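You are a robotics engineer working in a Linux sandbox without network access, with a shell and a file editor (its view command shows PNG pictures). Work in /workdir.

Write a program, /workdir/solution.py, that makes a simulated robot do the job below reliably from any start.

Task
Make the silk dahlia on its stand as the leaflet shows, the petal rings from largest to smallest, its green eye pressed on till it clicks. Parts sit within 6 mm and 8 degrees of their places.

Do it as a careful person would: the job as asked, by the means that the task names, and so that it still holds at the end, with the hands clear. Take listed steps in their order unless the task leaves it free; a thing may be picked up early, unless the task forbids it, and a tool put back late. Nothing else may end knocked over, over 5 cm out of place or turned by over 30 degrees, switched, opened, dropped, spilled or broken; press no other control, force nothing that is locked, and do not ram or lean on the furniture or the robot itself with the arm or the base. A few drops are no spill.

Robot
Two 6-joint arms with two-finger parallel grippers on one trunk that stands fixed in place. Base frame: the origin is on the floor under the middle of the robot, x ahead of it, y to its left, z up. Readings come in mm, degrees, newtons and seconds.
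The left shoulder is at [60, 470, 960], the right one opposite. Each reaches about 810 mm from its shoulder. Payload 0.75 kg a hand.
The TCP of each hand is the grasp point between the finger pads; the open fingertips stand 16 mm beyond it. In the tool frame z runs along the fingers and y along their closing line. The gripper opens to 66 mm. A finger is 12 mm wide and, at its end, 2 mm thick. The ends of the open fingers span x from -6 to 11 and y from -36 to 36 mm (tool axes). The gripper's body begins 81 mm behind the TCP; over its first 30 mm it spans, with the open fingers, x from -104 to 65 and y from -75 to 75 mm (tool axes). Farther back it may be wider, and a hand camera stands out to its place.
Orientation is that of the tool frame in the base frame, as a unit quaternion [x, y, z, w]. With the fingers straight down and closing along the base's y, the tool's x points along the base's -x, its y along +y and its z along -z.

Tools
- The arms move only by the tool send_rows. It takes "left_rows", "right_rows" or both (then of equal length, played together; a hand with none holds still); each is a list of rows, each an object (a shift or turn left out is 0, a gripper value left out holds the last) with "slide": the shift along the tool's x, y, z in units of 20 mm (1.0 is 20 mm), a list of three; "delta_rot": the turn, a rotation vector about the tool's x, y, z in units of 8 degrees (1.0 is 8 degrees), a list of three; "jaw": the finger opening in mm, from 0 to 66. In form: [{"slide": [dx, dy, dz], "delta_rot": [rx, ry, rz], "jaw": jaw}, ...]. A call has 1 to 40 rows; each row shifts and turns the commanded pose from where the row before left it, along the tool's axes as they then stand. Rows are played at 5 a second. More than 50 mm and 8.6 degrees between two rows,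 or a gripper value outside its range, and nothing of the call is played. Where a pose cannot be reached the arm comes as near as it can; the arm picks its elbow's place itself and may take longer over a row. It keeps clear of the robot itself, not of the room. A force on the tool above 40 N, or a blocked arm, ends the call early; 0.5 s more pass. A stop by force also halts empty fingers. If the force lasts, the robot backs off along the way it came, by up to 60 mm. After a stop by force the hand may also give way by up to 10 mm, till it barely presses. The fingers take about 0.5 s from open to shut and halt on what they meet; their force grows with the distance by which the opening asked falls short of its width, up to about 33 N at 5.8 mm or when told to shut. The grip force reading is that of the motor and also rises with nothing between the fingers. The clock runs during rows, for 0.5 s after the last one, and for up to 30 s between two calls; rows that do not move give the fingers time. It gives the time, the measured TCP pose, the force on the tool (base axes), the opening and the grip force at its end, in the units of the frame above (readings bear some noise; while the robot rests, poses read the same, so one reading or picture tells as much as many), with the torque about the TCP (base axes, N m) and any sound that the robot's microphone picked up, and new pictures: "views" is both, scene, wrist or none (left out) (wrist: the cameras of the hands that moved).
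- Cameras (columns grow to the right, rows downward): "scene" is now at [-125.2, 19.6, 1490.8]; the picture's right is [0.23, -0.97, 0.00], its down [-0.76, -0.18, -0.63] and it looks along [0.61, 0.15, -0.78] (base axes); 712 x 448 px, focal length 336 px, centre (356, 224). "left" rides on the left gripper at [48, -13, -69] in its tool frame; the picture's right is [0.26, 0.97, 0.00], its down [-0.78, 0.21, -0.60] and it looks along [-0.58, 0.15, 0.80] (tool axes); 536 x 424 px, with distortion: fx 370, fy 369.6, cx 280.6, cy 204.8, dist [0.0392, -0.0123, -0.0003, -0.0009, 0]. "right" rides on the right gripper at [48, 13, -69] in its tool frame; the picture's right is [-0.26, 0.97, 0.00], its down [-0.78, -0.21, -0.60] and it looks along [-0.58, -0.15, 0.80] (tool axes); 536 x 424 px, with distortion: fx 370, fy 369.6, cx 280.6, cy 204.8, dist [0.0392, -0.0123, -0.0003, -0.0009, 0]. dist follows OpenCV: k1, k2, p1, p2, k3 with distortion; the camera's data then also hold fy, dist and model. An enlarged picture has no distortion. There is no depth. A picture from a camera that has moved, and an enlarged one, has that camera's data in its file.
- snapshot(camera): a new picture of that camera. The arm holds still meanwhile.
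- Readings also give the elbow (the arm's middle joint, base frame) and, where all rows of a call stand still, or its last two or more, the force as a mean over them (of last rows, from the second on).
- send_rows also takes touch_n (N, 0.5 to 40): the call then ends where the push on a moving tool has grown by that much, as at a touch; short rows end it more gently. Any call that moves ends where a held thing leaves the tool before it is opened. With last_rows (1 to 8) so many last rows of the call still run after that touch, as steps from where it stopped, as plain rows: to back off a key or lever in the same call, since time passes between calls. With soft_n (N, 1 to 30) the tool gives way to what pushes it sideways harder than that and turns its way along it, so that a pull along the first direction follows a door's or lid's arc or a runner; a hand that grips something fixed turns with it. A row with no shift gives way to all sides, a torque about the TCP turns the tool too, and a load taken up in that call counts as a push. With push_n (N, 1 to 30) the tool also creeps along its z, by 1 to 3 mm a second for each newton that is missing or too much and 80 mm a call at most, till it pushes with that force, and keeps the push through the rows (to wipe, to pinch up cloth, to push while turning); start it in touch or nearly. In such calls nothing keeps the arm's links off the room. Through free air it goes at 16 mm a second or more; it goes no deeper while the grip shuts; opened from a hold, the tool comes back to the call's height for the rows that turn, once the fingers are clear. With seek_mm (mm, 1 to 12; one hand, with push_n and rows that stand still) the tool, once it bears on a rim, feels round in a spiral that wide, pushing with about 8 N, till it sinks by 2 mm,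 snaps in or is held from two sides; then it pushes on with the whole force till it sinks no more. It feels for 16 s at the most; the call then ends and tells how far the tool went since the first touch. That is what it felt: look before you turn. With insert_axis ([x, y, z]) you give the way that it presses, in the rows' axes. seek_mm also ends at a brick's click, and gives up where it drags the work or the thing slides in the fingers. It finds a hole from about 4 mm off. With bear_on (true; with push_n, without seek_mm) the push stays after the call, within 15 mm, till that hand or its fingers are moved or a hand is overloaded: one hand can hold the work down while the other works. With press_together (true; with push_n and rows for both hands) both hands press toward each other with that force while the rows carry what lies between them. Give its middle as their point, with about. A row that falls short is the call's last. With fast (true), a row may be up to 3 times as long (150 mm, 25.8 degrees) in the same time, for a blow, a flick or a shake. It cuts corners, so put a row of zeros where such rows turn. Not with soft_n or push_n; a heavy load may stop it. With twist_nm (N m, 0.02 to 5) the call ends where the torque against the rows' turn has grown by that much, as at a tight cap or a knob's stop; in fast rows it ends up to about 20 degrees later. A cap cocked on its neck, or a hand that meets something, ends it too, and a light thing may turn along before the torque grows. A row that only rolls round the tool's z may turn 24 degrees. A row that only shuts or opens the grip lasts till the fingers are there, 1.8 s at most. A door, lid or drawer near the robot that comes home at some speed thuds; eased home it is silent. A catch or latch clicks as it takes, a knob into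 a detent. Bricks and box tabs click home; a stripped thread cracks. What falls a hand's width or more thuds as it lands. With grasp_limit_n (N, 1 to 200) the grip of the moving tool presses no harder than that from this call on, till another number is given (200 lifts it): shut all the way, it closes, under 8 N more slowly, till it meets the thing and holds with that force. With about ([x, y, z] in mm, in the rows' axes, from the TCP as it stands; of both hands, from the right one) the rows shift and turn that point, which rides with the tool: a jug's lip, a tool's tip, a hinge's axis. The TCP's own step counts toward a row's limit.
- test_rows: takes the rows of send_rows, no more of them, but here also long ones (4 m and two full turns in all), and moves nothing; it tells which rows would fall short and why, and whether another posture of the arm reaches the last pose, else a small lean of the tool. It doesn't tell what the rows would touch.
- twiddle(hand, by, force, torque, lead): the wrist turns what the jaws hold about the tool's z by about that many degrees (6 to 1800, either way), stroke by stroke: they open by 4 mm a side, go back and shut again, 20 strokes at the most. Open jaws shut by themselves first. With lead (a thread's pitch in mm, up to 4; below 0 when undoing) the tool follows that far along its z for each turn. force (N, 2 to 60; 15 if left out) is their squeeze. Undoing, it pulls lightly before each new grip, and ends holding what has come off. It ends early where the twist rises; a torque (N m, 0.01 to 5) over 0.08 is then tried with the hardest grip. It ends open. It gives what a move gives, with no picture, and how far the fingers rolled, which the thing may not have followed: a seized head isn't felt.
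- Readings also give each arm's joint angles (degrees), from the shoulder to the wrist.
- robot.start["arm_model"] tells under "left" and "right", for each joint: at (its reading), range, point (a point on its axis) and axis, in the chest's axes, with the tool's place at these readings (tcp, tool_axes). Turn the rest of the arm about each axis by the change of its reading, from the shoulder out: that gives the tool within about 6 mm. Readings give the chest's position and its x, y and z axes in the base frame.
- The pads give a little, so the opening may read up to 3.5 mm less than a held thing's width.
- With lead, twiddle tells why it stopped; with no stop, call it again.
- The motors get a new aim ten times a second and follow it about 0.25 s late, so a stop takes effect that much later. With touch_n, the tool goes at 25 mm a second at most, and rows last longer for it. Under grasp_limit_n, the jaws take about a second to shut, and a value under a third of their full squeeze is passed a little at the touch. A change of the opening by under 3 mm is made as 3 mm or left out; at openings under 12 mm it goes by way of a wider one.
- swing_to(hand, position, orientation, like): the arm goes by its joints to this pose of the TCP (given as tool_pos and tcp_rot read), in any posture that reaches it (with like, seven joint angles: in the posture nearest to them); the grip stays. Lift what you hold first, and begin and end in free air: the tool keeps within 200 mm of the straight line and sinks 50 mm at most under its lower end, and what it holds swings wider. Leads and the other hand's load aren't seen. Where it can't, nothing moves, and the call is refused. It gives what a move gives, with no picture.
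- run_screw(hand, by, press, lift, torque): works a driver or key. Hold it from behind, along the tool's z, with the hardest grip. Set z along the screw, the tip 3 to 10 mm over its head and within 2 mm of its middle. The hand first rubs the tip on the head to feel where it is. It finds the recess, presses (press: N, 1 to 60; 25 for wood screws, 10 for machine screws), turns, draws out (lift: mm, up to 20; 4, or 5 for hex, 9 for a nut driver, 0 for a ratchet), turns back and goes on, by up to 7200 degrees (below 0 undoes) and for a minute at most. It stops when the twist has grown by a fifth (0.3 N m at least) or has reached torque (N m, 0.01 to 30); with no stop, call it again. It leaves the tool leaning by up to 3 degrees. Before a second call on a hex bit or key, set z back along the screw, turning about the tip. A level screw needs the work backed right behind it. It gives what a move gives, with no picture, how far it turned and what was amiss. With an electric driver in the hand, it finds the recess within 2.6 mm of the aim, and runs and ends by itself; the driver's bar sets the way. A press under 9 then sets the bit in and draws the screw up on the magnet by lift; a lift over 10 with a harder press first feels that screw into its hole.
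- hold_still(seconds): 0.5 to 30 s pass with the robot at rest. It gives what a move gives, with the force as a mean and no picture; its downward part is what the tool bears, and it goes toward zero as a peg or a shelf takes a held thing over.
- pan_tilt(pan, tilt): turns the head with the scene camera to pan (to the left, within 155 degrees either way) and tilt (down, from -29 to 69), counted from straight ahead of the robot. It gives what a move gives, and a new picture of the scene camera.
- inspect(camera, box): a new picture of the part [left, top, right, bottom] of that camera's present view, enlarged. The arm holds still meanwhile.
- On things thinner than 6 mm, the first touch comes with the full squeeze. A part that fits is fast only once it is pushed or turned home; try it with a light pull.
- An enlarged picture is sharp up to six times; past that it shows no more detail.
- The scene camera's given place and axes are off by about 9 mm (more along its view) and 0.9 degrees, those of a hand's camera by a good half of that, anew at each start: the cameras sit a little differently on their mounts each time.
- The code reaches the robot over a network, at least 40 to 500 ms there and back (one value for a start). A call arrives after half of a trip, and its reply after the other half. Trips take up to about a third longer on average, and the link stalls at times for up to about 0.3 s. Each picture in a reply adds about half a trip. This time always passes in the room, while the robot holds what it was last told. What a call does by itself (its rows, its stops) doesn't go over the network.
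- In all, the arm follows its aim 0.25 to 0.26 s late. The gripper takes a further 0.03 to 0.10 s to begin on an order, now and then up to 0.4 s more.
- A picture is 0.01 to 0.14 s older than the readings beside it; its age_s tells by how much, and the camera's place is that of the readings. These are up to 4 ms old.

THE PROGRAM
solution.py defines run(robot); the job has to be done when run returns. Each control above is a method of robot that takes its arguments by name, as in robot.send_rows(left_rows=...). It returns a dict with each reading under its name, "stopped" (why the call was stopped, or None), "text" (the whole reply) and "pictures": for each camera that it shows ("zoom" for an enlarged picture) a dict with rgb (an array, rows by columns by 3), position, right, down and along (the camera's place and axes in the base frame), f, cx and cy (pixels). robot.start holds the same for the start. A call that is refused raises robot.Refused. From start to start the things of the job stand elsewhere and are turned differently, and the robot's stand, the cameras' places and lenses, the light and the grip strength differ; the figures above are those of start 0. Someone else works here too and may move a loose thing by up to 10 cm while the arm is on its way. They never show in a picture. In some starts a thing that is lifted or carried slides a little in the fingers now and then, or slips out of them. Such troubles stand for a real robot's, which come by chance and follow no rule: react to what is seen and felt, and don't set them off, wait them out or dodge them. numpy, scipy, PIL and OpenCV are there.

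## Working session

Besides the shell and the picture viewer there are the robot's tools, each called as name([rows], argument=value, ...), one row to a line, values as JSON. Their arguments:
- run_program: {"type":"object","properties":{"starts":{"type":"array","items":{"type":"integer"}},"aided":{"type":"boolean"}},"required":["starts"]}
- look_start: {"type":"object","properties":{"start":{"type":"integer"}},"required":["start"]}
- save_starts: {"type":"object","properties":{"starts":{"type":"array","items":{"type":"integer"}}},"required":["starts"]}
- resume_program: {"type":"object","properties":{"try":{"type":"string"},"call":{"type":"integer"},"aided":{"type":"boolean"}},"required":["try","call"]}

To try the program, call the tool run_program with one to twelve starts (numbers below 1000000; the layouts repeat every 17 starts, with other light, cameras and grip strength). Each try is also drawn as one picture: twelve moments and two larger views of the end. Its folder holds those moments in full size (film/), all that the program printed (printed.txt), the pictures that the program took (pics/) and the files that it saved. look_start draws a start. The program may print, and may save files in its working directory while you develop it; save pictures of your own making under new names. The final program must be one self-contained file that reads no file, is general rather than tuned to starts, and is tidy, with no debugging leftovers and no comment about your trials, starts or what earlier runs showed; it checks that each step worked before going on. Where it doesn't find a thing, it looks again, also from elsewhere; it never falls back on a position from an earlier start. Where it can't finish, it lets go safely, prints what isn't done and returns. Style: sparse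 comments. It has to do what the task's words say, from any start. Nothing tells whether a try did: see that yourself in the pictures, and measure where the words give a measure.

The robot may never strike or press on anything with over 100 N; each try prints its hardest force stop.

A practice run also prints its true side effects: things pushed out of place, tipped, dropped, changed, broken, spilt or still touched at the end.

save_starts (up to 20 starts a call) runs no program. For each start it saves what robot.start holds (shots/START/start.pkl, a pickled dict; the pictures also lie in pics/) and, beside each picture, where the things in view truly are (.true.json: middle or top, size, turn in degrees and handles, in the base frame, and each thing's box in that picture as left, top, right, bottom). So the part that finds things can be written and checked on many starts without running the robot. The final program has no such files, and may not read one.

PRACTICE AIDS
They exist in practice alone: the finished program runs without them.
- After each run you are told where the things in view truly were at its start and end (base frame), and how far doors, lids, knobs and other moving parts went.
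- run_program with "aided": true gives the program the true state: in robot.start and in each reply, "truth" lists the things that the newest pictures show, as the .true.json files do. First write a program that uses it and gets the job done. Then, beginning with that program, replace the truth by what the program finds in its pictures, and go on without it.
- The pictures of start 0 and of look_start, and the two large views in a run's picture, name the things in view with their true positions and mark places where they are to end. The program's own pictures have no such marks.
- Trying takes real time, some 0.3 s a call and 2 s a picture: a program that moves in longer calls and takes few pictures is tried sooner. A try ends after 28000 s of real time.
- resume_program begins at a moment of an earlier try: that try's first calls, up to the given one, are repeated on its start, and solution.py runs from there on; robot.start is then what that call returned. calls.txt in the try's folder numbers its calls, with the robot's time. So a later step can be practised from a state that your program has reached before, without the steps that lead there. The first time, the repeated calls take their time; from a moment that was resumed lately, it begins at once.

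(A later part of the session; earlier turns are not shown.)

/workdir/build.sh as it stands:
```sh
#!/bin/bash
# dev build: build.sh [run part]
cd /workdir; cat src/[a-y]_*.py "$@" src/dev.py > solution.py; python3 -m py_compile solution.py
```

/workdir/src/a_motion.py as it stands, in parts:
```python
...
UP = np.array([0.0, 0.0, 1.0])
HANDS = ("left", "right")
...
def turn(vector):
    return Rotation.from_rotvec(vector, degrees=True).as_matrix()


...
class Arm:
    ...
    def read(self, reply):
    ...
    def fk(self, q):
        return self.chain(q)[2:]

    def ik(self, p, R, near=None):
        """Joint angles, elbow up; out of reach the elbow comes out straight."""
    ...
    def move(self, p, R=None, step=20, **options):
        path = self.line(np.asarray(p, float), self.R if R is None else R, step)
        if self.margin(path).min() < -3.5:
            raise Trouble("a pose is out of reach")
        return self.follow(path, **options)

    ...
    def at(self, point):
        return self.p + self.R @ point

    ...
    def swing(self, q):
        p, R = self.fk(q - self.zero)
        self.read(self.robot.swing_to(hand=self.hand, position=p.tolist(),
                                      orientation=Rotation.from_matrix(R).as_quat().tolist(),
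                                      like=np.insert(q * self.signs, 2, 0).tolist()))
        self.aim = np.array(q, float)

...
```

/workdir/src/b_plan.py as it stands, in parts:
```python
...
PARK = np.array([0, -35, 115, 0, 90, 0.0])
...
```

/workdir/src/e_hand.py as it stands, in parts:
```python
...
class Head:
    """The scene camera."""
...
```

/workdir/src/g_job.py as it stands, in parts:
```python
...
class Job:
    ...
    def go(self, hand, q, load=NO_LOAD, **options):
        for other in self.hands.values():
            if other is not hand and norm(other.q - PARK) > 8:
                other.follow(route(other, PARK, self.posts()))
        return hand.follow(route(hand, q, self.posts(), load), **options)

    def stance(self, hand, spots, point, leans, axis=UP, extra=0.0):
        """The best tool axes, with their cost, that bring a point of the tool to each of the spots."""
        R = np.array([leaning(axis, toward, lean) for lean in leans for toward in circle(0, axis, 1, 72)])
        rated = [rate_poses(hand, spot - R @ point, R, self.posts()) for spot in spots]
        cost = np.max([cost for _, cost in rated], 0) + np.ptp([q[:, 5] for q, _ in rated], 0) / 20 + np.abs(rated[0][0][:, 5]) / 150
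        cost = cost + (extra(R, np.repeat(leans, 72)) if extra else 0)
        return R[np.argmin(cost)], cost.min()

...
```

```bash
cd /workdir && cat src/c_view.py src/d_find.py
```

```text
class Camera:
    """A pinhole camera."""

    def __init__(self, eye, axes, f, middle, size):
        self.eye, self.axes, self.f = np.array(eye, float), np.array(axes, float), f
        self.middle, self.size = np.array(middle), np.array(size)

    def depth(self, points):
        return (points - self.eye) @ self.axes[2]

    def scale(self, point):
        """Pixels a millimetre."""
        return self.f / self.depth(point)

    def project(self, points):
        local = (np.asarray(points) - self.eye) @ self.axes.T
        return self.middle + self.f * local[..., :2] / local[..., 2:]

    def ray(self, pixels):
        local = (np.asarray(pixels) - self.middle) / self.f
        return local @ self.axes[:2] + self.axes[2]

    def on_plane(self, pixels, point, normal=UP):
        ray = self.ray(pixels)
        return self.eye + ray * ((point - self.eye) @ normal / (ray @ normal))[..., None]

    def shows(self, pixels):
        return ((pixels > 1) & (pixels < self.size - 1)).all(-1)

    def box(self, points, border=0.0):
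        """The box round these points, for an enlarged picture."""
        points = np.atleast_2d(points)
        pixels, border = self.project(points), border * self.scale(points.mean(0))
        low, high = pixels.min(0) - border, pixels.max(0) + border
        half = np.clip(((high - low) / self.size).max(), 1 / 6, 1) * self.size / 2
        middle = np.clip((low + high) / 2, half, self.size - half)
        return np.r_[middle - half, middle + half].tolist()


class View(Camera):
    """A picture with its camera."""

    def __init__(self, pic):
        rgb = pic["rgb"]
        super().__init__(pic["position"], [pic["right"], pic["down"], pic["along"]], pic["f"],
                         [pic["cx"], pic["cy"]], rgb.shape[1::-1])
        self.rgb = cv2.GaussianBlur(rgb.astype(np.float32), (0, 0), 0.8)

    def colours(self, pixels):
        grid = (pixels - 0.5).astype(np.float32).reshape(len(pixels), -1, 2)
        found = cv2.remap(self.rgb, grid, None, cv2.INTER_LINEAR, borderMode=cv2.BORDER_REPLICATE)
        return found.reshape(pixels.shape[:-1] + (3,))

    def edges(self, pixels, normals, reach, first=False):
        """Offset and strength of the sharpest colour step along each normal, or of the first one."""
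        steps = np.arange(-reach - 1, reach + 1.01, 0.5)
        strip = self.colours(pixels[:, None] + normals[:, None] * steps[:, None])
        slope = norm(strip[:, 4:] - strip[:, :-4]) / 2
        if first:
            clear = slope > np.maximum(0.12 * slope.max(1, keepdims=True), 2.0)
            slope = slope * (np.cumsum(np.cumsum(clear, 1) > 0, 1) <= 8)
        peak = np.clip(slope.argmax(1), 1, slope.shape[1] - 2)
        a, b, c = (slope[np.arange(len(peak)), peak + k] for k in (-1, 0, 1))
        offset = steps[peak + 2] + 0.25 * np.clip((a - c) / np.minimum(a - 2 * b + c, -1e-6), -2, 2)
        return offset, b * ((b >= a) & (b >= c) & self.shows(pixels))


def circle(centre, axis, radius, count=48):
    u, v = cross_axes(axis)
    a = np.arange(count)[:, None] * 2 * np.pi / count
    return centre + radius * (u * np.cos(a) + v * np.sin(a))


def circle_outline(view, centre, axis, radius, count=48):
    """Pixels of a circle, and normals that point inward."""
    pixels = view.project(circle(centre, axis, radius, count))
    normals = unit(np.roll(pixels, -1, 0) - np.roll(pixels, 1, 0))[:, ::-1] * [1, -1]
    return pixels, normals * np.sign(np.sum(normals * (pixels.mean(0) - pixels)))


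def line_outline(view, lines):
    a, b = view.project(lines[:, 0]), view.project(lines[:, 1])
    return (a + b) / 2, unit(b - a)[:, ::-1] * [1, -1]


def circle_lines(centre, axis, radius, count=48):
    points = circle(centre, axis, radius, count)
    return np.stack([points, np.roll(points, -1, 0)], 1)


def hull_lines(view, corners, closed, step):
    """A convex shape's outline in short pieces, without the edges between corners from `closed` on."""
    pixels = view.project(corners)
    hull = cv2.convexHull(pixels.astype(np.float32), returnPoints=False).ravel()
    lines = []
    for a, b in zip(hull, np.roll(hull, -1)):
        if min(a, b) < closed:
            count = int(norm(pixels[a] - pixels[b]) / view.scale(corners[a]) / step) + 1
            points = np.linspace(corners[a], corners[b], count + 1)
            lines += zip(points[:-1], points[1:])
    return np.array(lines)


def turned_lines(view, top, axis, profile, step, open_end=False):
    """The outline of a convex turned shape, given as (radius, depth below its top)."""
    corners = np.vstack([circle(top - axis * depth, axis, radius) for radius, depth in profile])
    return hull_lines(view, corners, len(corners) - 48 * open_end, step)


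def fit_shape(views, shape, top, axis, reaches, doubt=(10, 5)):
    """Shift and tilt shape(view, top, axis) onto the edges; also gives the share of it that lies on one.

    The doubt about the given pose is in mm and degrees."""
    first = top, axis
    for reach in reaches:
        marks = []
        for view in views:
            lines = shape(view, top, axis)
            pixels, normals = line_outline(view, lines)
            offset, strength = view.edges(pixels, normals, reach)
            good = strength > 1.0
            marks.append((view, lines.mean(1)[good] - top, (pixels + normals * offset[:, None])[good], normals[good], len(good)))
        sides = np.array(cross_axes(axis))

        def misses(x):
            R = turn(x[3:] @ sides)
            return np.concatenate([np.sum((view.project(top + x[:3] + points @ R.T) - pixels) * normals, 1)
                                   for view, points, pixels, normals, _ in marks])

        def errors(x):
            miss = misses(x) / max(0.6, reach / 6)
            return np.r_[np.sign(miss) * np.sqrt(np.log1p(miss ** 2)), (top + x[:3] - first[0]) / doubt[0],
                         np.degrees(turn(x[3:] @ sides) @ axis - first[1]) / doubt[1]]

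        x = least_squares(errors, np.zeros(5), max_nfev=15, xtol=1e-4, ftol=1e-4).x
        share = np.sum(np.abs(misses(x)) < 1.3) / sum(mark[4] for mark in marks)
        top, axis = top + x[:3], turn(x[3:] @ sides) @ axis
    return top, axis, share


STEM_TIP = ((1, 0), (2.46, 3.5), (2.46, 8))
STEM_FOOT = ((1.2, 0), (2.75, 3.2), (2.75, 14))
EYE_PROFILE = ((2.5, 0.25), (4.5, 0.9), (6, 1.8), (7.2, 3.1), (8, 4.6), (8, 14))


def edge_field(view, scale):
    """Edge directions as doubled angles, with strong edges counting no more than clear ones."""
    small = cv2.resize(view.rgb, None, fx=scale, fy=scale, interpolation=cv2.INTER_AREA)
    small = cv2.GaussianBlur(np.log(small + 25), (0, 0), 0.6)
    gx, gy = (cv2.Sobel(small, cv2.CV_32F, *d) / 8 for d in ((1, 0), (0, 1)))
    field = np.dstack([(gx * gx - gy * gy).sum(2), (2 * gx * gy).sum(2)])
    return field / (norm(field)[..., None] + 0.03 ** 2)


def candidates(view, guess, axes, shape, detail, spread, sizes=(0.92, 1, 1.08), count=5):
    """Places and axes near the guess at which a shape fits the edges best; detail is in mm."""
    scale = min(1.0, 1 / view.scale(guess) / detail)
    field = edge_field(view, scale)
    middle = view.project(guess)
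    best, which, tried = np.full(field.shape[:2], -9, np.float32), np.zeros(field.shape[:2], int), []
    for axis in axes:
        pixels, normals = line_outline(view, shape(view, guess, axis))
        doubled = np.stack([normals[:, 0] ** 2 - normals[:, 1] ** 2, 2 * normals[:, 0] * normals[:, 1]], 1)
        for size in sizes:
            cells = np.round((pixels - middle)[:, ::-1] * scale * size).astype(int)
            half = np.abs(cells).max()
            kernel = np.zeros((2 * half + 1, 2 * half + 1, 2), np.float32)
            np.add.at(kernel, tuple(cells.T + half), doubled / len(cells))
            score = sum(cv2.filter2D(field[..., k], -1, kernel[..., k], borderType=cv2.BORDER_CONSTANT) for k in (0, 1))
            which[score > best] = len(tried)
            best = np.maximum(best, score)
            tried.append((axis, size))
    rows, columns = np.nonzero((best == ndimage.maximum_filter(best, 7)) & (best > 0.12))
    pixels = (np.stack([columns, rows], 1) + 0.5) / scale
    near = np.nonzero(norm(pixels - middle) < spread * view.scale(guess))[0]
    found = []
    for i in near[np.argsort(-best[rows[near], columns[near]])][:count]:
        axis, size = tried[which[rows[i], columns[i]]]
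        found.append((view.eye + view.ray(pixels[i]) * view.depth(guess) / size, axis))
    return found


def axes_round(axis, most):
    """Directions that cover a cone about the axis."""
    u, v = cross_axes(axis)
    found = [axis]
    for tilt in np.arange(14, most + 1, 14):
        for a in np.linspace(0, 2 * np.pi, int(tilt / 2.4), endpoint=False):
            found.append(turn((u * np.cos(a) + v * np.sin(a)) * tilt) @ axis)
    return found


def circle_poses(view, pixels, radius):
    """The two (centre, axis) of a circle of this radius that is seen through these pixels."""
    ahead = unit(view.ray(pixels.mean(0)))
    frame = np.array([*cross_axes(ahead), ahead])
    local = view.ray(pixels) @ frame.T
    x, y = (local[:, :2] / local[:, 2:]).T
    a, b, c, d, e = np.linalg.lstsq(np.stack([x * x, 2 * x * y, y * y, 2 * x, 2 * y], 1), np.ones(len(x)), rcond=None)[0]
    (low, mid, high), vectors = np.linalg.eigh([[a, b, d], [b, c, e], [d, e, -1]])
    if not low < 0 < mid:
        return []
    along, aside = vectors[:, 0] * np.sign(vectors[2, 0]) @ frame, vectors[:, 2] @ frame
    s, c = np.sqrt((high - mid) / (high - low)), np.sqrt((mid - low) / (high - low))
    return [(view.eye + radius * (k * low * s * aside + high * c * along) / np.sqrt(-low * high), -k * s * aside - c * along)
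            for k in (-1, 1)]


def fit_circle(view, centre, axis, radius, reaches, first=False, least=1.0):
    """Both poses of the circle on the nearest edges, and the share of it that lies on an edge."""
    a = np.arange(96) * np.pi / 48
    waves = np.stack([np.ones(96), np.cos(a), np.sin(a), np.cos(2 * a), np.sin(2 * a)], 1)
    for reach in reaches:
        pixels, normals = circle_outline(view, centre, axis, radius, 96)
        offset, strength = view.edges(pixels, normals, reach, first)
        weight = seen = (strength > least) * 1.0
        for width in (reach / 2, reach / 3, reach / 5, 0.7, 0.5):
            terms = np.linalg.solve((waves.T * weight) @ waves + np.diag([0.05, 0.05, 0.05, 0.3, 0.3]), (waves.T * weight) @ offset)
            miss = offset - waves @ terms
            weight = seen / (1 + (miss / max(width, 0.5)) ** 2) ** 2
        poses = circle_poses(view, pixels + normals * (waves @ terms)[:, None], radius)
        if not poses:
            return [(centre, axis)] * 2, 0.0
        poses.sort(key=lambda pose: -pose[1] @ axis)
        centre, axis = poses[0]
    return poses, np.mean(seen * (np.abs(miss) < 0.9))


def fit_bore(view, centre, axis, bore, face):
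    """Both poses of a bore's rim in a flat, plain face, and a mark up to 1."""
    poses = fit_circle(view, centre, axis, bore, [max(3, int(view.scale(centre) * k)) for k in (1, 0.6)], True)[0]
    poses, share = fit_circle(view, *poses[0], bore, [2.5, 2])
    inner, outer = (np.log(view.colours(view.project(circle(*poses[0], bore + (face - bore) * k))) + 25) for k in (0.3, 0.7))
    return poses, share * np.mean(norm(inner - outer) < 0.12)


def find_bore(view, guess, axis, bore, face, spread, tilt):
    def shape(view, top, axis):
        return np.vstack([circle_lines(top, axis, radius, 96) for radius in (bore, face)])

    best = [(guess, axis)] * 2, 0.0
    for centre, start in candidates(view, guess, axes_round(axis, tilt), shape, bore / 5, spread):
        poses, mark = fit_bore(view, centre, start, bore, face)
        if mark > best[1] and 0.8 < view.depth(poses[0][0]) / view.depth(guess) < 1.25:
            best = sorted(poses, key=lambda pose: -pose[1] @ axis), mark
        if best[1] > 0.85:
            break
    return best


def find_shape(view, guess, axes, shape, detail, spread, fits=None, tilt=3):
    """The best fit of a shape near the guess, as (top, axis, share); `fits` can turn a fit down."""
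    best = guess, axes[0], 0.0
    for top, axis in candidates(view, guess, axes, shape, detail, spread, (0.96, 1, 1.04), 8):
        reach = max(4, int(1.5 * detail * view.scale(guess)))
        found = fit_shape([view], shape, top, axis, (reach, max(2, reach // 2), 2), (0.02 * view.depth(guess), tilt))
        if found[2] > best[2] and (fits is None or fits(view, *found[:2])):
            best = found
        if best[2] > 0.85:
            break
    return best


def tip_lines(view, top, axis):
    return np.vstack([circle_lines(top, axis, 1, 48), turned_lines(view, top, axis, STEM_TIP, 0.35, True)])


def foot_lines(view, foot, axis):
    return turned_lines(view, foot, -axis, STEM_FOOT, 0.35, True)


def knob_lines(view, top, axis):
    return circle_lines(top, axis, 6.4)


def hole_lines(view, top, axis):
    return np.vstack([circle_lines(top, axis, 4.5), circle_lines(top - 2 * axis, axis, 3.0, 32)])


def eye_lines(view, top, axis):
    return turned_lines(view, top, axis, EYE_PROFILE, 1)


def is_green(view, top, axis, radius=1.7, depth=1.5):
    red, green, blue = np.median(view.colours(view.project(circle(top - axis * depth, axis, radius, 16))), 0)
    return green > 1.02 * red and green > 1.1 * blue


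def crossing(rays):
    """The point nearest to rays given as (start, direction), and its greatest distance from one."""
    blocks = [np.eye(3) - np.outer(unit(way), unit(way)) for _, way in rays]
    point = np.linalg.solve(sum(blocks), sum(block @ start for block, (start, _) in zip(blocks, rays)))
    return point, max(norm(block @ (point - start)) for block, (start, _) in zip(blocks, rays))
```

```bash
cd /workdir && cat src/e_hand.py src/dev.py /tmp/exp5.py
```

```text
def finger_corners(width, side):
    """One finger, from the middle of the fingertips: its end, and a section 18 mm farther back."""
    y = width / 2 + 0.05
    corners = [(5, y, 0), (-5, y, 0), (-5, y + 1.6, 0), (5, y + 1.6, 0),
               (7.9, y + 2.05, -18), (-11.9, y + 2.05, -18), (-11.9, y + 10.85, -18), (7.9, y + 10.85, -18)]
    return np.array(corners) * [1, side, 1]


class Hand(Arm):
    """An arm with its camera."""

    def __init__(self, robot, hand):
        super().__init__(robot, hand)
        first = View(robot.start["pictures"][hand])
        self.lens = first.f, first.middle, first.size
        self.mount = np.array([47.8, -12.64 * self.side, -69.45]), Rotation.from_matrix(first.axes @ self.R).as_matrix()
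        self.seat = self.mount
        self.bias = first.eye - self.p - self.R @ self.mount[0]
        self.tip = np.array([3.3, 0.0, 17.5])
        self.sightings = []

    def camera(self):
        return Camera(self.p + self.R @ self.seat[0], self.seat[1] @ self.R.T, *self.lens)

    def look(self, points, border=0.0):
        box = self.camera().box(points, border)
        view = View(self.robot.inspect(camera=self.hand, box=box)["pictures"]["zoom"])
        R = Rotation.from_matrix(view.axes.T @ self.mount[1]).as_matrix()
        view.bias = view.eye - R @ self.mount[0] - self.told[0]
        self.locate(view.eye - R @ self.mount[0], R)
        camera = self.camera()
        view.eye, view.axes, view.p, view.R = camera.eye, camera.axes, self.p, self.R
        return view

    def note(self, view, target, point):
        self.sightings.append((target, self.motors, view.axes @ (point - view.eye)))

    def fit_errors(self):
        """Fit joint offsets and the camera's seat to the sightings of resting things; gives the last one's place."""
        target, motors, point = (np.array(column) for column in zip(*self.sightings))
        target = np.unique(target, return_inverse=True)[1]
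        spread = np.array([0.01, 0.5, 0.5, 3, 2, 3, 4, 4, 5, 0.6, 0.6, 0.6, 1])
        ray, far = unit(point), norm(point) / 150

        def places(x):
            p, R = self.fk(motors + x[:6])
            axes = R @ (self.mount[1] @ turn(x[9:12])).T
            seen = p + R @ (self.mount[0] + x[6:9]) + np.einsum("nij,nj->ni", axes, point * (1 + x[12] / 100 * far[:, None]))
            return seen, axes

        def errors(x):
            seen, axes = places(x)
            miss = np.einsum("nji,nj->ni", axes, seen - x[13:].reshape(-1, 3)[target])
            return np.r_[across(miss, ray).ravel() / 0.2, np.sum(miss * ray, 1) / (0.5 * far ** 2), x[:13] / spread]

        x = np.r_[np.zeros(13), places(np.zeros(13))[0][np.unique(target, return_index=True)[1]].ravel()]
        x = least_squares(errors, least_squares(errors, x).x, loss="soft_l1").x
        self.seat = self.mount[0] + x[6:9], self.mount[1] @ turn(x[9:12])
        self.shift_zero(x[:6])
        return x[13:].reshape(-1, 3)[target[-1]]

    def find_fingertips(self):
        def finger_lines(view, tip, axis):
            return np.vstack([hull_lines(view, finger_corners(view.jaw, side) + tip, 4, 0.7) for side in (-1, 1)])

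        views = []
        for jaw in (16, 60):
            self.send([], jaw, rest=4)
            ends = np.vstack([finger_corners(jaw, side)[:4] for side in (-1, 1)]) + self.tip
            view = self.look(self.p + ends @ self.R.T, 10)
            view.eye, view.axes, view.jaw = self.seat[0], self.seat[1], self.width
            views.append(view)
        tip, _, share = fit_shape(views, finger_lines, self.tip, UP, (20, 12, 6, 3, 2), (3, 0.01))
        print('tip', self.hand, tip, share)
        if share > 0.4 and norm(tip - self.tip) < 5:
            self.tip = tip


def viewing_poses(hand, target, posts, count):
    """Unlike postures from which the hand's camera sees the target."""
    rng = np.random.default_rng(0)
    R = np.array([leaning(UP, heading(rng.uniform(0, 360)), rng.uniform(0, 50)) for _ in range(1500)])
    R = turn(rng.normal(0, 6, (len(R), 3))) @ R
    ray = unit(unit(hand.tip - hand.seat[0]) + rng.uniform(-0.1, 0.1, (len(R), 3)) + [0.12, 0, 0.08])
    p = target - np.einsum("nij,nj->ni", R, hand.seat[0] + ray * rng.uniform(135, 210, (len(R), 1)))
    q, cost = rate_poses(hand, p, R, posts)
    q = q[(cost < 2.5) & (np.einsum("nj,nj->n", R[:, 2], ray) < -0.78)]
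    weighted = q * [3, 2, 1.5, 1.5, 1.5, 0.5]
    chosen = [np.argmin(norm(weighted - np.median(weighted, 0)))]
    while len(chosen) < count:
        chosen.append(np.argmax(norm(weighted[:, None] - weighted[chosen]).min(1)))
    order = [chosen.pop(0)]
    while chosen:
        order.append(chosen.pop(np.argmin(norm(q[chosen] - q[order[-1]]))))
    return q[order]


def finger_cloud(width):
    """Points along both fingers, from the middle of the fingertips."""
    corners = np.array([finger_corners(width, side) for side in (-1, 1)])
    return np.linspace(corners[:, :4], corners[:, :4] + 2.5 * (corners[:, 4:] - corners[:, :4]), 7).reshape(-1, 3)


class Head:
    """The scene camera."""

    def __init__(self, robot):
        self.robot = robot
        self.whole = View(robot.pan_tilt(pan=0, tilt=50)["pictures"]["scene"])
        self.fix = np.eye(3)

    def camera(self):
        return Camera(self.whole.eye, self.whole.axes @ self.fix.T, self.whole.f, self.whole.middle, self.whole.size)

    def look(self, points, border=0.0):
        view = View(self.robot.inspect(camera="scene", box=self.camera().box(points, border))["pictures"]["zoom"])
        view.axes = view.axes @ self.fix.T
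        return view

    def correct(self, seen, true):
        self.fix = turn_onto(seen - self.whole.eye, true - self.whole.eye) @ self.fix


import pickle as _pickle, traceback as _tb, time as _time
class Spy:
    def __init__(s, robot):
        s._r = robot; s.start = robot.start; s.Refused = robot.Refused; s.log = []; s.tag = None; s.n = 0; s.truth = {}
        s.t = 0
    def __getattr__(s, name):
        f = getattr(s._r, name)
        def call(**k):
            s.n += 1
            r = f(**k)
            e = {a: b for a, b in r.items() if a not in ('pictures', 'arm_model')}
            e['pictures'] = {c: {**{a: b for a, b in p.items() if a != 'rgb'}, 'png': cv2.imencode('.jpg', p['rgb'][..., ::-1], [cv2.IMWRITE_JPEG_QUALITY, 96, cv2.IMWRITE_JPEG_SAMPLING_FACTOR, cv2.IMWRITE_JPEG_SAMPLING_FACTOR_444])[1]} for c, p in (r.get('pictures') or {}).items()}
            s.t = r.get('t', s.t)
            s.log.append(dict(n=s.n, call=name, args=k, tag=s.tag, r=e))
            return r
        return call
    def save(s):
        _pickle.dump(dict(start=s.start, log=s.log), open('log.pkl', 'wb'))
np.set_printoptions(precision=2, suppress=True, linewidth=200)
_run = run
def run(robot):
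    global SPY
    SPY = Spy(robot)
    try:
        _run(SPY)
    except Exception:
        print(_tb.format_exc())
    SPY.save()
    print('END calls', SPY.n, 'cpu', round(_time.process_time()))


def run(robot):
    job = Job(robot)
    for a in job.hands.values(): a.swing(PARK)
    job.head = Head(robot); T = robot.log[-1]['r']['truth']
    def get(k, size=None): return [np.array(t['centre']) for t in T if k in t['name'] and (size is None or t['size'][0] == size)]
    job.stand = get('stand')[0] + UP * 20; job.stem = get('stem')[0] + UP * 89
    P = get('collar') + get('calyx') + [get('ring', s)[0] for s in (124, 110, 96, 82, 62, 48)] + get('crown') + get('eye')
    for part, p in zip(job.parts, P): part.place = np.r_[p[:2], 748 + part.length]
    for t in T:
        if 'leaflet' in t['name']:
            for k in range(-3, 4): job.walls.append((*(np.array(t['centre']) + heading(t['yaw']) * 60 * k)[:2], 75, 1005))
    for a in job.hands.values(): job.calibrate(a)
    job.align_arms()
    robot.tag = 'stem'
    job.set_stem()
    robot.tag = None
    for part in job.parts:
        hand = job.put_on(part)
    robot.tag = 'press'
    hand.grip(0)
    top = job.tip + UP * 8
    R = hand.R; point = hand.tip - [3, 0, 0]
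    hand.settle(top + UP * 8 - R @ point, R, 0.6, point=point)
    for d in range(0, 22, 3):
        stop = hand.move(top - UP * d - R @ point, R, 3, learn=False, rest=2)
        print('press', d, hand.p + hand.R @ point - job.tip, hand.force, stop, hand.reply['text'][hand.reply['text'].find('sound'):][:80] if 'sound' in hand.reply['text'] else '')
        hand.look(top, 15)
        if 'click' in hand.reply['text'] or hand.force[2] > 30: print(hand.reply['text'], list(hand.reply)); break
    hand.move(hand.p + UP * 30); hand.look(top, 30)
    job.go(hand, PARK)
```

```bash
cd /workdir && cat src/g_job.py
```

```text
class Part:
    """A part that goes on the stem. Depths count down from the top of its hub."""

    def __init__(self, name, size, length, face=6.4, rim=0, leans=(0, 44), outside=None):
        self.name, self.size, self.length, self.face, self.rim, self.leans = name, size, length, face, rim, leans
        self.outside = outside is not None
        self.depth = min(5.5, 0.45 * length) if outside is None else outside
        self.jaw = min(size + 12, 66) if self.outside else 22
        self.place = None

    def grip_point(self, hand):
        return hand.tip - ([0, 0, 2] if self.outside else [2, 0, 0])


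def leaflet_parts():
    return [Part("first leaf collar", 124, 18, 6.0), Part("second leaf collar", 124, 18, 6.0), Part("calyx", 48, 13),
            Part("124 mm ring", 124, 9, rim=3), Part("110 mm ring", 110, 9, rim=11),
            Part("96 mm ring", 96, 9, rim=15, leans=(0, 40)), Part("82 mm ring", 82, 9, rim=17, leans=(0, 33)),
            Part("62 mm ring", 62, 9, rim=19, outside=-11), Part("48 mm ring", 48, 9, rim=15, outside=-8),
            Part("stamen crown", 30, 6, 8.65, rim=8, outside=-4), Part("eye", 16, 14, outside=6)]


class Job:
    def __init__(self, robot):
        self.robot = robot
        self.hands = {name: Hand(robot, name) for name in HANDS}
        self.parts = leaflet_parts()
        self.stand = self.stem = self.block = self.tip = None
        self.walls = []
        self.stack = 0.0

    def posts(self):
        posts = self.walls + [(*self.stand[:2], 52, self.stand[2])]
        if self.tip is None:
            return posts + [(*self.stem[:2], 5, self.stem[2]), (*self.stem[:2], 24, 810)]
        return posts + [(*self.tip[:2], 6, self.tip[2]), (*self.tip[:2], 64, self.tip[2] - 110 + self.stack)]

    def go(self, hand, q, load=NO_LOAD, **options):
        for other in self.hands.values():
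            if other is not hand and norm(other.q - PARK) > 8:
                other.follow(route(other, PARK, self.posts()))
        return hand.follow(route(hand, q, self.posts(), load), **options)

    def stance(self, hand, spots, point, leans, axis=UP, extra=0.0):
        """The best tool axes, with their cost, that bring a point of the tool to each of the spots."""
        R = np.array([leaning(axis, toward, lean) for lean in leans for toward in circle(0, axis, 1, 72)])
        rated = [rate_poses(hand, spot - R @ point, R, self.posts()) for spot in spots]
        cost = np.max([cost for _, cost in rated], 0) + np.ptp([q[:, 5] for q, _ in rated], 0) / 20 + np.abs(rated[0][0][:, 5]) / 150
        cost = cost + (extra(R, np.repeat(leans, 72)) if extra else 0)
        return R[np.argmin(cost)], cost.min()

    def face(self, hand, target, distance, lean=30, axis=UP, like=None):
        """Bring the hand's camera before the target."""
        point = hand.seat[0] + unit(hand.tip - hand.seat[0] + [8, 0, 0]) * distance

        def extra(R, leans):
            return np.abs(leans - lean) / 4 + norm(hand.ik(target - R @ point, R) - hand.q) / 100

        R, cost = self.stance(hand, [target], point, np.arange(-10, 61, 5), axis, extra)
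        if np.isinf(cost):
            raise Trouble("a place is out of the camera's reach")
        self.go(hand, hand.ik(target - R @ point, R), rest=2)

    def calibrate(self, hand):
        part = min(self.parts[2:8], key=lambda part: abs(norm(part.place[:2] - hand.shoulder[:2]) - 470))
        spot, biases = part.place, []
        for q in viewing_poses(hand, spot, self.posts(), 10):
            self.go(hand, q, jaw=60, rest=3)
            poses, mark = find_bore(hand.look(spot, 35), spot, UP, 3.0, 6.4, 35, 45)
            view = hand.look(poses[0][0])
            poses, mark = find_bore(view, *poses[0], 3.0, 6.4, 6, 14)
            biases.append(view.bias)
            if mark > 0.6:
                hand.note(view, 0, poses[0][0])
                spot = hand.fit_errors()
        hand.bias = np.median(biases, 0)
        self.go(hand, PARK + [0, 0, 0, 0, -15, 0])
        hand.find_fingertips()

    def sight(self, hand, guess, shape, detail, spread, fits=None, axes=(UP,), radius=6):
        """Find a shape from where the hand stands, first in a wide picture if need be."""
        if spread > 10:
            guess, axis, share = find_shape(hand.look(guess, spread + radius), guess, axes, shape, detail, spread, fits)
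            axes = axes if share < 0.3 else [axis]
        view = hand.look(guess, radius + 3)
        top, axis, share = find_shape(view, guess, axes, shape, detail, min(spread, 10), fits)
        if share < 0.62: print('   sight', shape.__name__, top, 'tilt %.1f' % angle(axis, UP), 'share %.2f' % share, 'depth %.0f' % view.depth(top))
        if share < 0.45:
            raise Trouble("something is not where it was expected")
        return view, top, axis

    def survey_point(self, hand, guess, shape, detail, spread, fits=None, distance=150):
        """A point's place from two views."""
        rays = []
        for lean in (45, 20):
            self.face(hand, guess, distance, lean)
            view, guess, _ = self.sight(hand, guess, shape, detail, spread, fits)
            rays.append((view.eye, guess - view.eye))
            spread = 6
        point, miss = crossing(rays)
        print('   crossing', point, 'miss %.2f' % miss, 'angle %.0f' % angle(rays[0][1], rays[1][1]), point - guess)
        return point if angle(rays[0][1], rays[1][1]) > 10 else guess

    def align_arms(self):
        """Both arms see the stand's hole; their distances to it tell what their waists are off by."""
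        seen = [self.survey_point(hand, self.stand, hole_lines, 0.6, 35) for hand in self.hands.values()]
        arms = [point - hand.shoulder for point, hand in zip(seen, self.hands.values())]
        ways = np.array([np.cross(UP, arm)[:2] for arm in arms])
        turns = np.linalg.solve((ways * [[1], [-1]]).T, (seen[1] - seen[0])[:2])
        print('waists', np.degrees(turns), seen)
        for hand, by in zip(self.hands.values(), np.degrees(turns)):
            hand.shift_zero(hand.zero + [by, 0, 0, 0, 0, 0])
        self.stand = seen[1] + np.r_[ways[1] * turns[1], 0]

    def stem_pose(self, hand, tip, axis, spread):
        view, tip, _ = self.sight(hand, tip, tip_lines, 0.14, spread, is_green, [axis])
        view, knob, _ = self.sight(hand, tip - axis * 119.5, knob_lines, 0.7, 12, lambda *fit: is_green(*fit, 5, 0), [axis], 8)
        way = unit(knob - view.eye)
        along = (tip - view.eye) @ way
        knob = view.eye + way * (along + np.sqrt(119.5 ** 2 - norm(view.eye + way * along - tip) ** 2))
        return tip, unit(tip - knob)

    def watch(self, hand, target, busy):
        """Point a hand's camera at the place where the other hand works, from another side than the head's."""
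        point = hand.seat[0] + unit(hand.tip - hand.seat[0] + [8, 0, 0]) * 230
        posts = self.posts() + shadow(busy, busy.q)
        R = np.array([leaning(UP, toward, lean) for lean in range(50, 81, 5) for toward in circle(0, UP, 1, 72)])
        q, cost = rate_poses(hand, target - R @ point, R, posts)
        cost = cost + np.abs(angle(R @ (point - hand.seat[0]), target - self.head.whole.eye) - 65) / 8
        print('   watch', cost.min(), q[np.argmin(cost)], angle(R @ (point - hand.seat[0]), target - self.head.whole.eye)[np.argmin(cost)])
        hand.follow(route(hand, q[np.argmin(cost)], posts), jaw=60, rest=2)

    def set_stem(self):
        hand, other = self.hands["right"], self.hands["left"]
        self.face(hand, self.stem, 150, 44)
        view, knob, _ = self.sight(hand, self.stem - UP * 119.5, knob_lines, 0.9, 35, lambda *fit: is_green(*fit, 5, 0), [UP], 8)
        knob = view.on_plane(view.project(knob), self.stem - UP * 119.5)
        tip, axis = self.stem_pose(hand, knob + UP * 119.5, UP, 9)
        print('stem', tip, axis)
        self.block = tip - axis * 152
        point = hand.tip - [0, 0, 3]
        grip = tip - axis * 22
        self.stem = tip - UP * 50
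        R, cost = self.stance(hand, [grip, grip + UP * 60], point, [44], axis)
        print('cost', cost)
        self.go(hand, hand.ik(grip + axis * 40 - R @ point, R), jaw=60, rest=2)
        view, tip, _ = self.sight(hand, tip, tip_lines, 0.14, 6, is_green, [axis])
        grip = view.on_plane(view.project(tip), grip + axis * 22) - axis * 22
        hand.move(grip - R @ point, R, 10, jaw=24)
        hand.settle(grip - R @ point, R, 0.8, point=point)
        hand.grip(0, grasp_limit_n=200)
        print('gripped', hand.width, hand.p + hand.R @ point - grip)

        def measure(held):
            view, tip, axis = self.sight(hand, hand.p + hand.R @ held[0], tip_lines, 0.14, 6, is_green, [hand.R @ held[1]])
            print('held', hand.R.T @ (tip - hand.p), hand.R.T @ axis, held)
            return hand.R.T @ (tip - hand.p), held[1]
        held = measure((hand.R.T @ (grip + axis * 22 - hand.p), unit(hand.R.T @ axis * [1, 0, 1])))
        hand.move(hand.p + axis * 55, step=8, rest=2)
        print('force', hand.force)
        held = measure(held)
        load = np.array([[*(held[0] - held[1] * d), 7] for d in range(0, 179, 22)])
        self.stem = np.array([0, 0, 0.0])
        end = held[0] - held[1] * 178
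        R, cost = self.stance(hand, [self.stand + UP * 20, self.stand - UP * 35], end, [44])
        print('cost', cost)
        R = turn_onto(R @ held[1], UP) @ R
        self.go(hand, hand.ik(self.stand + UP * 15 - R @ end, R), load, rest=2)
        held = measure(held)
        self.watch(other, self.stand, hand)
        self.head.correct(self.sight(self.head, self.stand, hole_lines, 0.6, 40)[1], self.stand)
        for height in (9, 3):
            rays = []
            for camera in (other, self.head):
                hole = self.sight(camera, self.stand, hole_lines, 0.6, 8)[1]
                view = camera.look(self.stand + UP * 12, 16)
                shift = self.stand - view.on_plane(view.project(hole), self.stand)
                foot, _, share = find_shape(view, hand.p + hand.R @ end - shift, [UP], foot_lines, 0.3, 14)
                print('   foot', share, foot + shift - hand.p - hand.R @ end)
                rays.append((view.eye + shift, foot - view.eye))
            foot, miss = crossing(rays)
            print('  foot', foot - self.stand, miss, foot - hand.p - hand.R @ end)
            end = hand.R.T @ (foot - hand.p)
            R = turn_onto(hand.R @ (held[0] - end), UP) @ hand.R
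            hand.settle(self.stand + UP * height - R @ end, R, 0.7, point=end)
        for d in (6, 20, 31):
            stop = hand.move(self.stand - UP * d - R @ end, R, 4, rest=2)
            print('  down', d, hand.p + hand.R @ end - self.stand, hand.force, stop, [hand.reply[k] for k in hand.reply if 'sound' in k], [t['centre'] for t in hand.reply['truth'] if 'stem' in t['name']])
            other.look(self.stand + UP * 15, 20)
            if hand.force[2] > 12: break
        measure(held)
        hand.grip(60)
        hand.move(hand.p + UP * 45)
        other.look(self.stand + UP * 15, 20)
        other.follow(route(other, PARK, self.posts() + shadow(hand, hand.q)))
        self.tip = self.stand + UP * 143.5
        self.tip = self.survey_point(hand, self.tip, tip_lines, 0.14, 9, is_green, 130)
        print('tip', self.tip, self.tip - self.stand, [t['centre'] for t in hand.reply['truth'] if 'stem' in t['name']])

    def locate(self, hand, part):
        """The place and axis of a loose part's hub."""
        spot, found = part.place, []
        for lean, distance, spread in ((10, 190, 45), (38, 150, 12)):
            self.face(hand, spot, distance, lean)
            poses, mark = self.hub(hand, part, spot, UP, spread, 56)
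            if mark < 0.5:
                raise Trouble(f"the {part.name} is not where it was seen")
            spot = poses[0][0]
            found.append(poses)
        first, second = min(((a, b) for a in found[0] for b in found[1]), key=lambda pair: angle(pair[0][1], pair[1][1]))
        print('   located', second[0], 'tilt %.1f' % angle(second[1], UP), 'agree %.1f' % angle(first[1], second[1]))
        return second[0], unit(first[1] + second[1])

    def hub(self, hand, part, spot, axis, spread, tilt):
        if part.name == "eye":
            view, top, axis = self.sight(hand, spot, eye_lines, 0.8, spread, None, [axis], 10)
            return [(top, axis)] * 2, 1.0
        if spread > 6:
            poses, mark = find_bore(hand.look(spot, spread + 8), spot, axis, 3.0, part.face, spread, tilt)
            spot, axis, tilt = *poses[0], 14
        poses, mark = find_bore(hand.look(spot, 10), spot, axis, 3.0, part.face, 6, tilt)
        return poses, mark

    def in_hand(self, hand, part, held):
        before = held
        poses, mark = self.hub(hand, part, hand.p + hand.R @ held[0], hand.R @ held[1], 6, 28)
        top, axis = min(poses, key=lambda pose: angle(pose[1], hand.R @ held[1]))
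        held = hand.R.T @ (top - hand.p), hand.R.T @ axis
        print('   in hand', held[0], 'lean %.1f side %.1f' % (np.degrees(np.arctan2(held[1][0], -held[1][2])), np.degrees(held[1][1])), 'mark %.2f' % mark, hand.width)
        return held if mark > 0.4 else before

    def put_on(self, part):
        print('==', part.name)
        hand = min(self.hands.values(), key=lambda hand: norm(part.place - hand.shoulder))
        point = part.grip_point(hand)
        leans = np.arange(part.leans[0], part.leans[1] + 1, 3)
        over = [self.tip + UP * (part.length - part.depth + h) for h in (30, -15)]
        placing = np.array([self.stance(hand, over, point, [lean])[1] for lean in leans]) + np.abs(leans - 30) / 8
        R = self.stance(hand, over, point, [leans[np.argmin(placing)]])[0]
        self.go(hand, hand.ik(over[0] - R @ point, R), jaw=60, rest=2)
        if getattr(hand, 'tip_z', None) is None:
            hand.tip_z = self.survey_point(hand, self.tip, tip_lines, 0.14, 9, is_green, 130)[2]
            self.go(hand, hand.ik(over[0] - R @ point, R), jaw=60, rest=2)
        view, tip, _ = self.sight(hand, self.tip, tip_lines, 0.14, 9, is_green)
        tip = view.on_plane(view.project(tip), UP * hand.tip_z)
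        print('   tip', tip, tip - self.tip)
        self.tip = tip

        top, axis = self.locate(hand, part)
        grip = top - axis * part.depth

        def extra(R, lean):
            fingers = grip + np.einsum("nij,kj->nki", R, finger_cloud(part.jaw) + hand.tip - point)
            gap = np.minimum(gap_to(fingers, [(*self.block[:2], 22, self.block[2])]), fingers[..., 2] - TABLE + 6).min(1)
            return np.repeat(placing, 72) + (np.maximum(12 - gap, 0) / 3) ** 2

        R, cost = self.stance(hand, [grip, grip + axis * 40], point, leans, axis, extra)
        if np.isinf(cost):
            raise Trouble("no grasp")
        clear = part.rim + part.depth + 12 if part.outside else part.depth + 10
        self.go(hand, hand.ik(grip + axis * (clear + 25) - R @ point, R), jaw=part.jaw)
        hand.move(grip + axis * clear - R @ point, R, 10, rest=2)
        poses, mark = self.hub(hand, part, top, axis, 6, 14)
        print('   last look', poses[0][0] - top, mark)
        grip = poses[0][0] - axis * part.depth
        hand.settle(grip + axis * (clear - 6) - R @ point, R, 0.8, point=point)
        hand.move(grip - hand.R @ point, step=4)
        hand.settle(grip - R @ point, R, 1.3, 2, point)
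        print('   at', hand.p + hand.R @ point - grip, hand.force)
        hand.look(grip, part.size / 2 if part.outside else 14)
        hand.grip(0, grasp_limit_n=10 if part.outside else 15)
        held = self.in_hand(hand, part, (hand.R.T @ (grip + axis * part.depth - hand.p), hand.R.T @ axis))
        hand.move(hand.p + unit(axis + UP) * 25, step=8)

        lean = np.degrees(np.arctan2(held[1][0], -held[1][2]))
        R = self.stance(hand, over, point, [lean])[0]
        R = turn_onto(R @ held[1], UP) @ R
        end = held[0] - held[1] * part.length
        load = np.c_[np.vstack([circle(end, held[1], part.size / 2 * k, 12) for k in (0.05, 0.5, 1)]), np.full(36, 3)]
        if self.go(hand, hand.ik(self.tip + UP * 25 - R @ end, R), load, rest=2):
            raise Trouble("stopped")
        held = self.in_hand(hand, part, held)
        R = turn_onto(R @ held[1], UP) @ R
        end = held[0] - held[1] * part.length
        hand.move(self.tip + UP * 6 - R @ end, R, 8)
        hand.settle(self.tip + UP * 3 - R @ end, R, 0.6, 5, end)
        print('   hover', hand.p + hand.R @ end - self.tip, hand.force)
        self.robot.tag = (part.name, 'thread')
        hand.look(hand.p + hand.R @ held[0])
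        for d in (4, 7 if part.name == 'eye' else min(part.length + 3, 119.5 - self.stack - 1)):
            stop = hand.move(self.tip - UP * d - hand.R @ end, step=3, rest=2)
            print('   down', d, hand.p + hand.R @ end - self.tip, hand.force, stop)
            self.in_hand(hand, part, held)
        deep = min(45, 119.5 - self.stack - 8)
        if deep > d + 5:
            stop = hand.move(self.tip - UP * deep - hand.R @ end, step=5, rest=2)
            print('   down', deep, hand.p + hand.R @ end - self.tip, hand.force, stop)
            hand.look(hand.p + hand.R @ held[0], 20)
            d = deep
        hand.grip(part.jaw)
        print('   released', hand.reply['text'][hand.reply['text'].find('sound'):][:80] if 'sound' in hand.reply['text'] else '')
        hand.move(hand.p + UP * (d + 20), step=12, rest=2)
        hand.look(self.tip, 20)
        print('   truth', [(t['name'][-8:], t['centre']) for t in hand.reply['truth'] + self.robot.log[-1]['r']['truth'] if norm(np.array(t['centre'][:2]) - self.tip[:2]) < 30][-1:])
        self.robot.tag = None
        self.stack += part.length
        return hand
```

```bash
cd /workdir && cat tools/logs.py tools/env.py tools/show.py tools/p.sh /tmp/an.py; ls runs; ls shots shots/0 shots/0/pics
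```

```text
import pickle, cv2, glob, numpy as np
def load(run):
    d=pickle.load(open(f'{run}/log.pkl','rb'))
    return d['start'], d['log']
def pic(e,cam=None):
    ps=e['r']['pictures']; p=dict(ps[cam] if cam else next(iter(ps.values())))
    p['rgb']=np.ascontiguousarray(cv2.imdecode(p['png'],1)[...,::-1]); return p
def last(start='*'): return sorted(glob.glob(f'runs/*_start{start}'))[-1]
def sheet(ims,cols=4,W=380,out='/tmp/m.png',labels=None):
    ims=[cv2.resize(m,(W,int(m.shape[0]*W/m.shape[1])),interpolation=cv2.INTER_AREA) for m in ims]
    H=max(m.shape[0] for m in ims); rows=(len(ims)+cols-1)//cols
    o=np.zeros((rows*H,cols*W,3),np.uint8)
    for i,m in enumerate(ims):
        if m.ndim==2: m=np.dstack([m]*3)
        o[(i//cols)*H:(i//cols)*H+m.shape[0],(i%cols)*W:(i%cols+1)*W]=m
        if labels: cv2.putText(o,str(labels[i]),((i%cols)*W+2,(i//cols)*H+12),0,.42,(0,255,255),1,cv2.LINE_AA)
    cv2.imwrite(out,o[...,::-1])
def plot(panels,out='/tmp/m.png',W=1400,H=300):
    ims=[]
    for x,Y,name in panels:
        im=np.full((H,W,3),255,np.uint8); x=np.array(x,float); Y=np.array(Y,float).reshape(len(x),-1); lo,hi=Y.min(),Y.max()
        X=(40+(x-x.min())/np.ptp(x)*(W-50)).astype(int)
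        for v in np.linspace(lo,hi,7):
            y=int(H-10-(v-lo)/(hi-lo)*(H-20)); cv2.line(im,(40,y),(W,y),(220,220,220)); cv2.putText(im,'%.1f'%v,(0,y+4),0,.4,(0,0,0))
        for k in range(0,len(x),max(1,len(x)//14)): cv2.putText(im,'%g'%x[k],(X[k],H-2),0,.4,(0,0,0))
        for k,c in zip(range(Y.shape[1]),[(0,0,255),(0,160,0),(255,0,0),(0,160,220),(200,0,200),(0,0,0)]):
            P=np.c_[X,(H-10-(Y[:,k]-lo)/(hi-lo)*(H-20)).astype(int)]
            cv2.polylines(im,[P],False,c,1,cv2.LINE_AA)
            for p in P: cv2.circle(im,tuple(map(int,p)),2,c,-1)
        cv2.putText(im,name,(60,14),0,.5,(0,0,0)); ims.append(im)
    cv2.imwrite(out,np.vstack(ims))
import sys,glob; sys.path.insert(0,'/workdir/tools')
from logs import *
for f in sorted(glob.glob('/workdir/src/[a-z]_*.py')): exec(compile(open(f).read(),f,'exec'))
np.set_printoptions(precision=2,suppress=True,linewidth=200)
def draw(view,pts=(),col=(0,255,255),im=None,r=1):
    im=np.clip(view.rgb,0,255).astype(np.uint8) if im is None else im
    for u in pts:
        if np.isfinite(u).all() and abs(u).max()<1e4: cv2.circle(im,(int((u[0]-.5)*16),int((u[1]-.5)*16)),int(r*16),col,-1,cv2.LINE_AA,4)
    return im
import sys
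exec(open('/workdir/tools/env.py').read())
s,L=load(sys.argv[1] if '/' in sys.argv[1] else last(sys.argv[1]))
a,b=int(sys.argv[2]),int(sys.argv[3]); cols=int(sys.argv[4]) if len(sys.argv)>4 else 4
ims=[];lab=[]
for e in L:
    if a<=e['n']<=b and e['r']['pictures']:
        ims.append(pic(e)['rgb']); lab.append(f"{e['n']} {e['tag'] or ''}")
sheet(ims,cols,1400//cols,labels=lab)
#!/bin/bash
# p.sh start [from-pattern]: printed text of the last run of a start
f=$(ls -d /workdir/runs/*_start$1 | tail -1)/printed.txt
if [ -n "$2" ]; then sed -n "/$2/,\$p" $f; else cat $f; fi
exec(open('/workdir/tools/env.py').read())
import sys,pickle
class Rb: pass
def series(run):
    s,L=load(run); rb=Rb(); rb.start=s
    out={}
    for h in HANDS:
        A=Arm(rb,h); cmd=None; rec=[]
        for e in L:
            r=e['r']
            if e['call']=='swing_to' and e['args']['hand']==h:
                cmd=[np.array(e['args']['position']),Rotation.from_quat(e['args']['orientation']).as_matrix()]
                A.read(r); qc=A.ik(*cmd,A.q); continue
            rows=e['args'].get(h+'_rows') if e['call']=='send_rows' else None
            if not rows or cmd is None: continue
            aims=[qc]
            for row in rows:
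                cmd=[cmd[0]+cmd[1]@np.array(row.get('slide',[0,0,0]))*20,cmd[1]@turn(np.array(row.get('delta_rot',[0,0,0.]))*8)]
                qc=A.ik(*cmd,qc); aims.append(qc)
            q0=A.q; A.read(r)
            rec.append(dict(n=e['n'],aims=np.array(aims),q0=q0,q=A.q,p=A.p,tag=e['tag'],f=A.force,moving=any('slide' in x for x in rows),stop=r['stopped'],w=A.width))
            if r['stopped']: cmd=[A.p,A.R]; qc=A.q
        out[h]=A,rec
    return out
if __name__=='__main__':
    A,rec=series(sys.argv[1])['right']
    for r in rec:
        if int(sys.argv[2])<=r['n']<=int(sys.argv[3]):
            print(r['n'],len(r['aims'])-1,'daim',r['aims'][-1]-r['aims'][0],'dq',r['q']-r['q0'],'aim-q',r['aims'][-1]-r['q'])
002_start0
003_start0
005_start0
006_start0
007_start0
007_start3
008_start0
009_start0
010_start0
011_start13
012_start0
012_start3
013_start1
013_start13
013_start14
013_start4
014_start0
015_start9
016_start11
016_start9
017_start11
018_start9
019_start9
020_start9
021_start9
022_start9
023_start9
024_start9
025_start9
026_start9
027_start9
028_start11
shots:
0
1
10
11
12
13
14
15
16
17
18
2
3
35
4
5
6
7
8
9

shots/0:
pics
start.pkl

shots/0/pics:
000_left.json
000_left.png
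000_left.true.json
000_right.json
000_right.png
000_right.true.json
000_scene.json
000_scene.png
000_scene.true.json
```

View /workdir/start0/pics/000_scene.png

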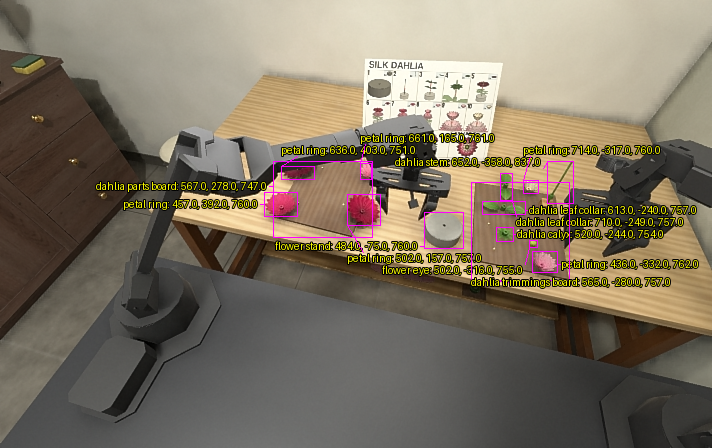

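```bash
cd /workdir && cat > /tmp/exp7.py <<'EOF'


def run(robot):
    job = Job(robot)
    for a in job.hands.values(): a.swing(PARK)
    job.head = Head(robot); T = robot.log[-1]['r']['truth']
    def get(k): return [np.array(t['centre']) for t in T if k in t['name']]
    job.stand = get('stand')[0] + UP * 20; job.stem = get('stem')[0] + UP * 89
    for name in HANDS:
        hand = job.hands[name]
        point = hand.tip
        top = job.stand + UP * 200
        R, cost = job.stance(hand, [top, top - UP * 70], point, [30])
        for mode in ('plain', 'tiny', 'small', 'plain1', 'follow'):
            job.go(hand, hand.ik(top - R @ point, R), rest=2)
            hand.move(top - UP * 20 - R @ point, R, 5, rest=2)
            P = [hand.at(point)]; Q = [hand.q]
            for k in range(16):
                if mode == 'follow':
                    hand.move(top - UP * (22 + 2 * k) - R @ point, R, 5, rest=1)
                else:
                    p0, R0 = hand.fk(hand.aim)
                    d = -UP * (1 if mode == 'plain1' else 2)
                    row = {'slide': (R0.T @ d / 20).tolist()}
                    rot = {'tiny': 1e-4, 'small': 0.01}.get(mode, 0) * (-1) ** k
                    if rot: row['delta_rot'] = [0, 0, rot]
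                    hand.aim = hand.ik(p0 + d, R0 @ turn([0, 0, rot * 8]), hand.aim)
                    hand.read(robot.send_rows(**{name + '_rows': [row, {}]}))
                P.append(hand.at(point)); Q.append(hand.q)
            D = np.diff(P, axis=0); DQ = np.diff(Q, axis=0)
            print(name, mode, 'step mean', D.mean(0), 'sd', D.std(0), 'dq mean', DQ.mean(0), 'sd', DQ.std(0), 'pos sd', np.std(P, 0)[:2])
            if mode in ('plain', 'follow'): print((np.array(P) - P[0]).T)
        job.go(hand, PARK)
EOF
./build.sh /tmp/exp7.py
```

```text
(no output)
```

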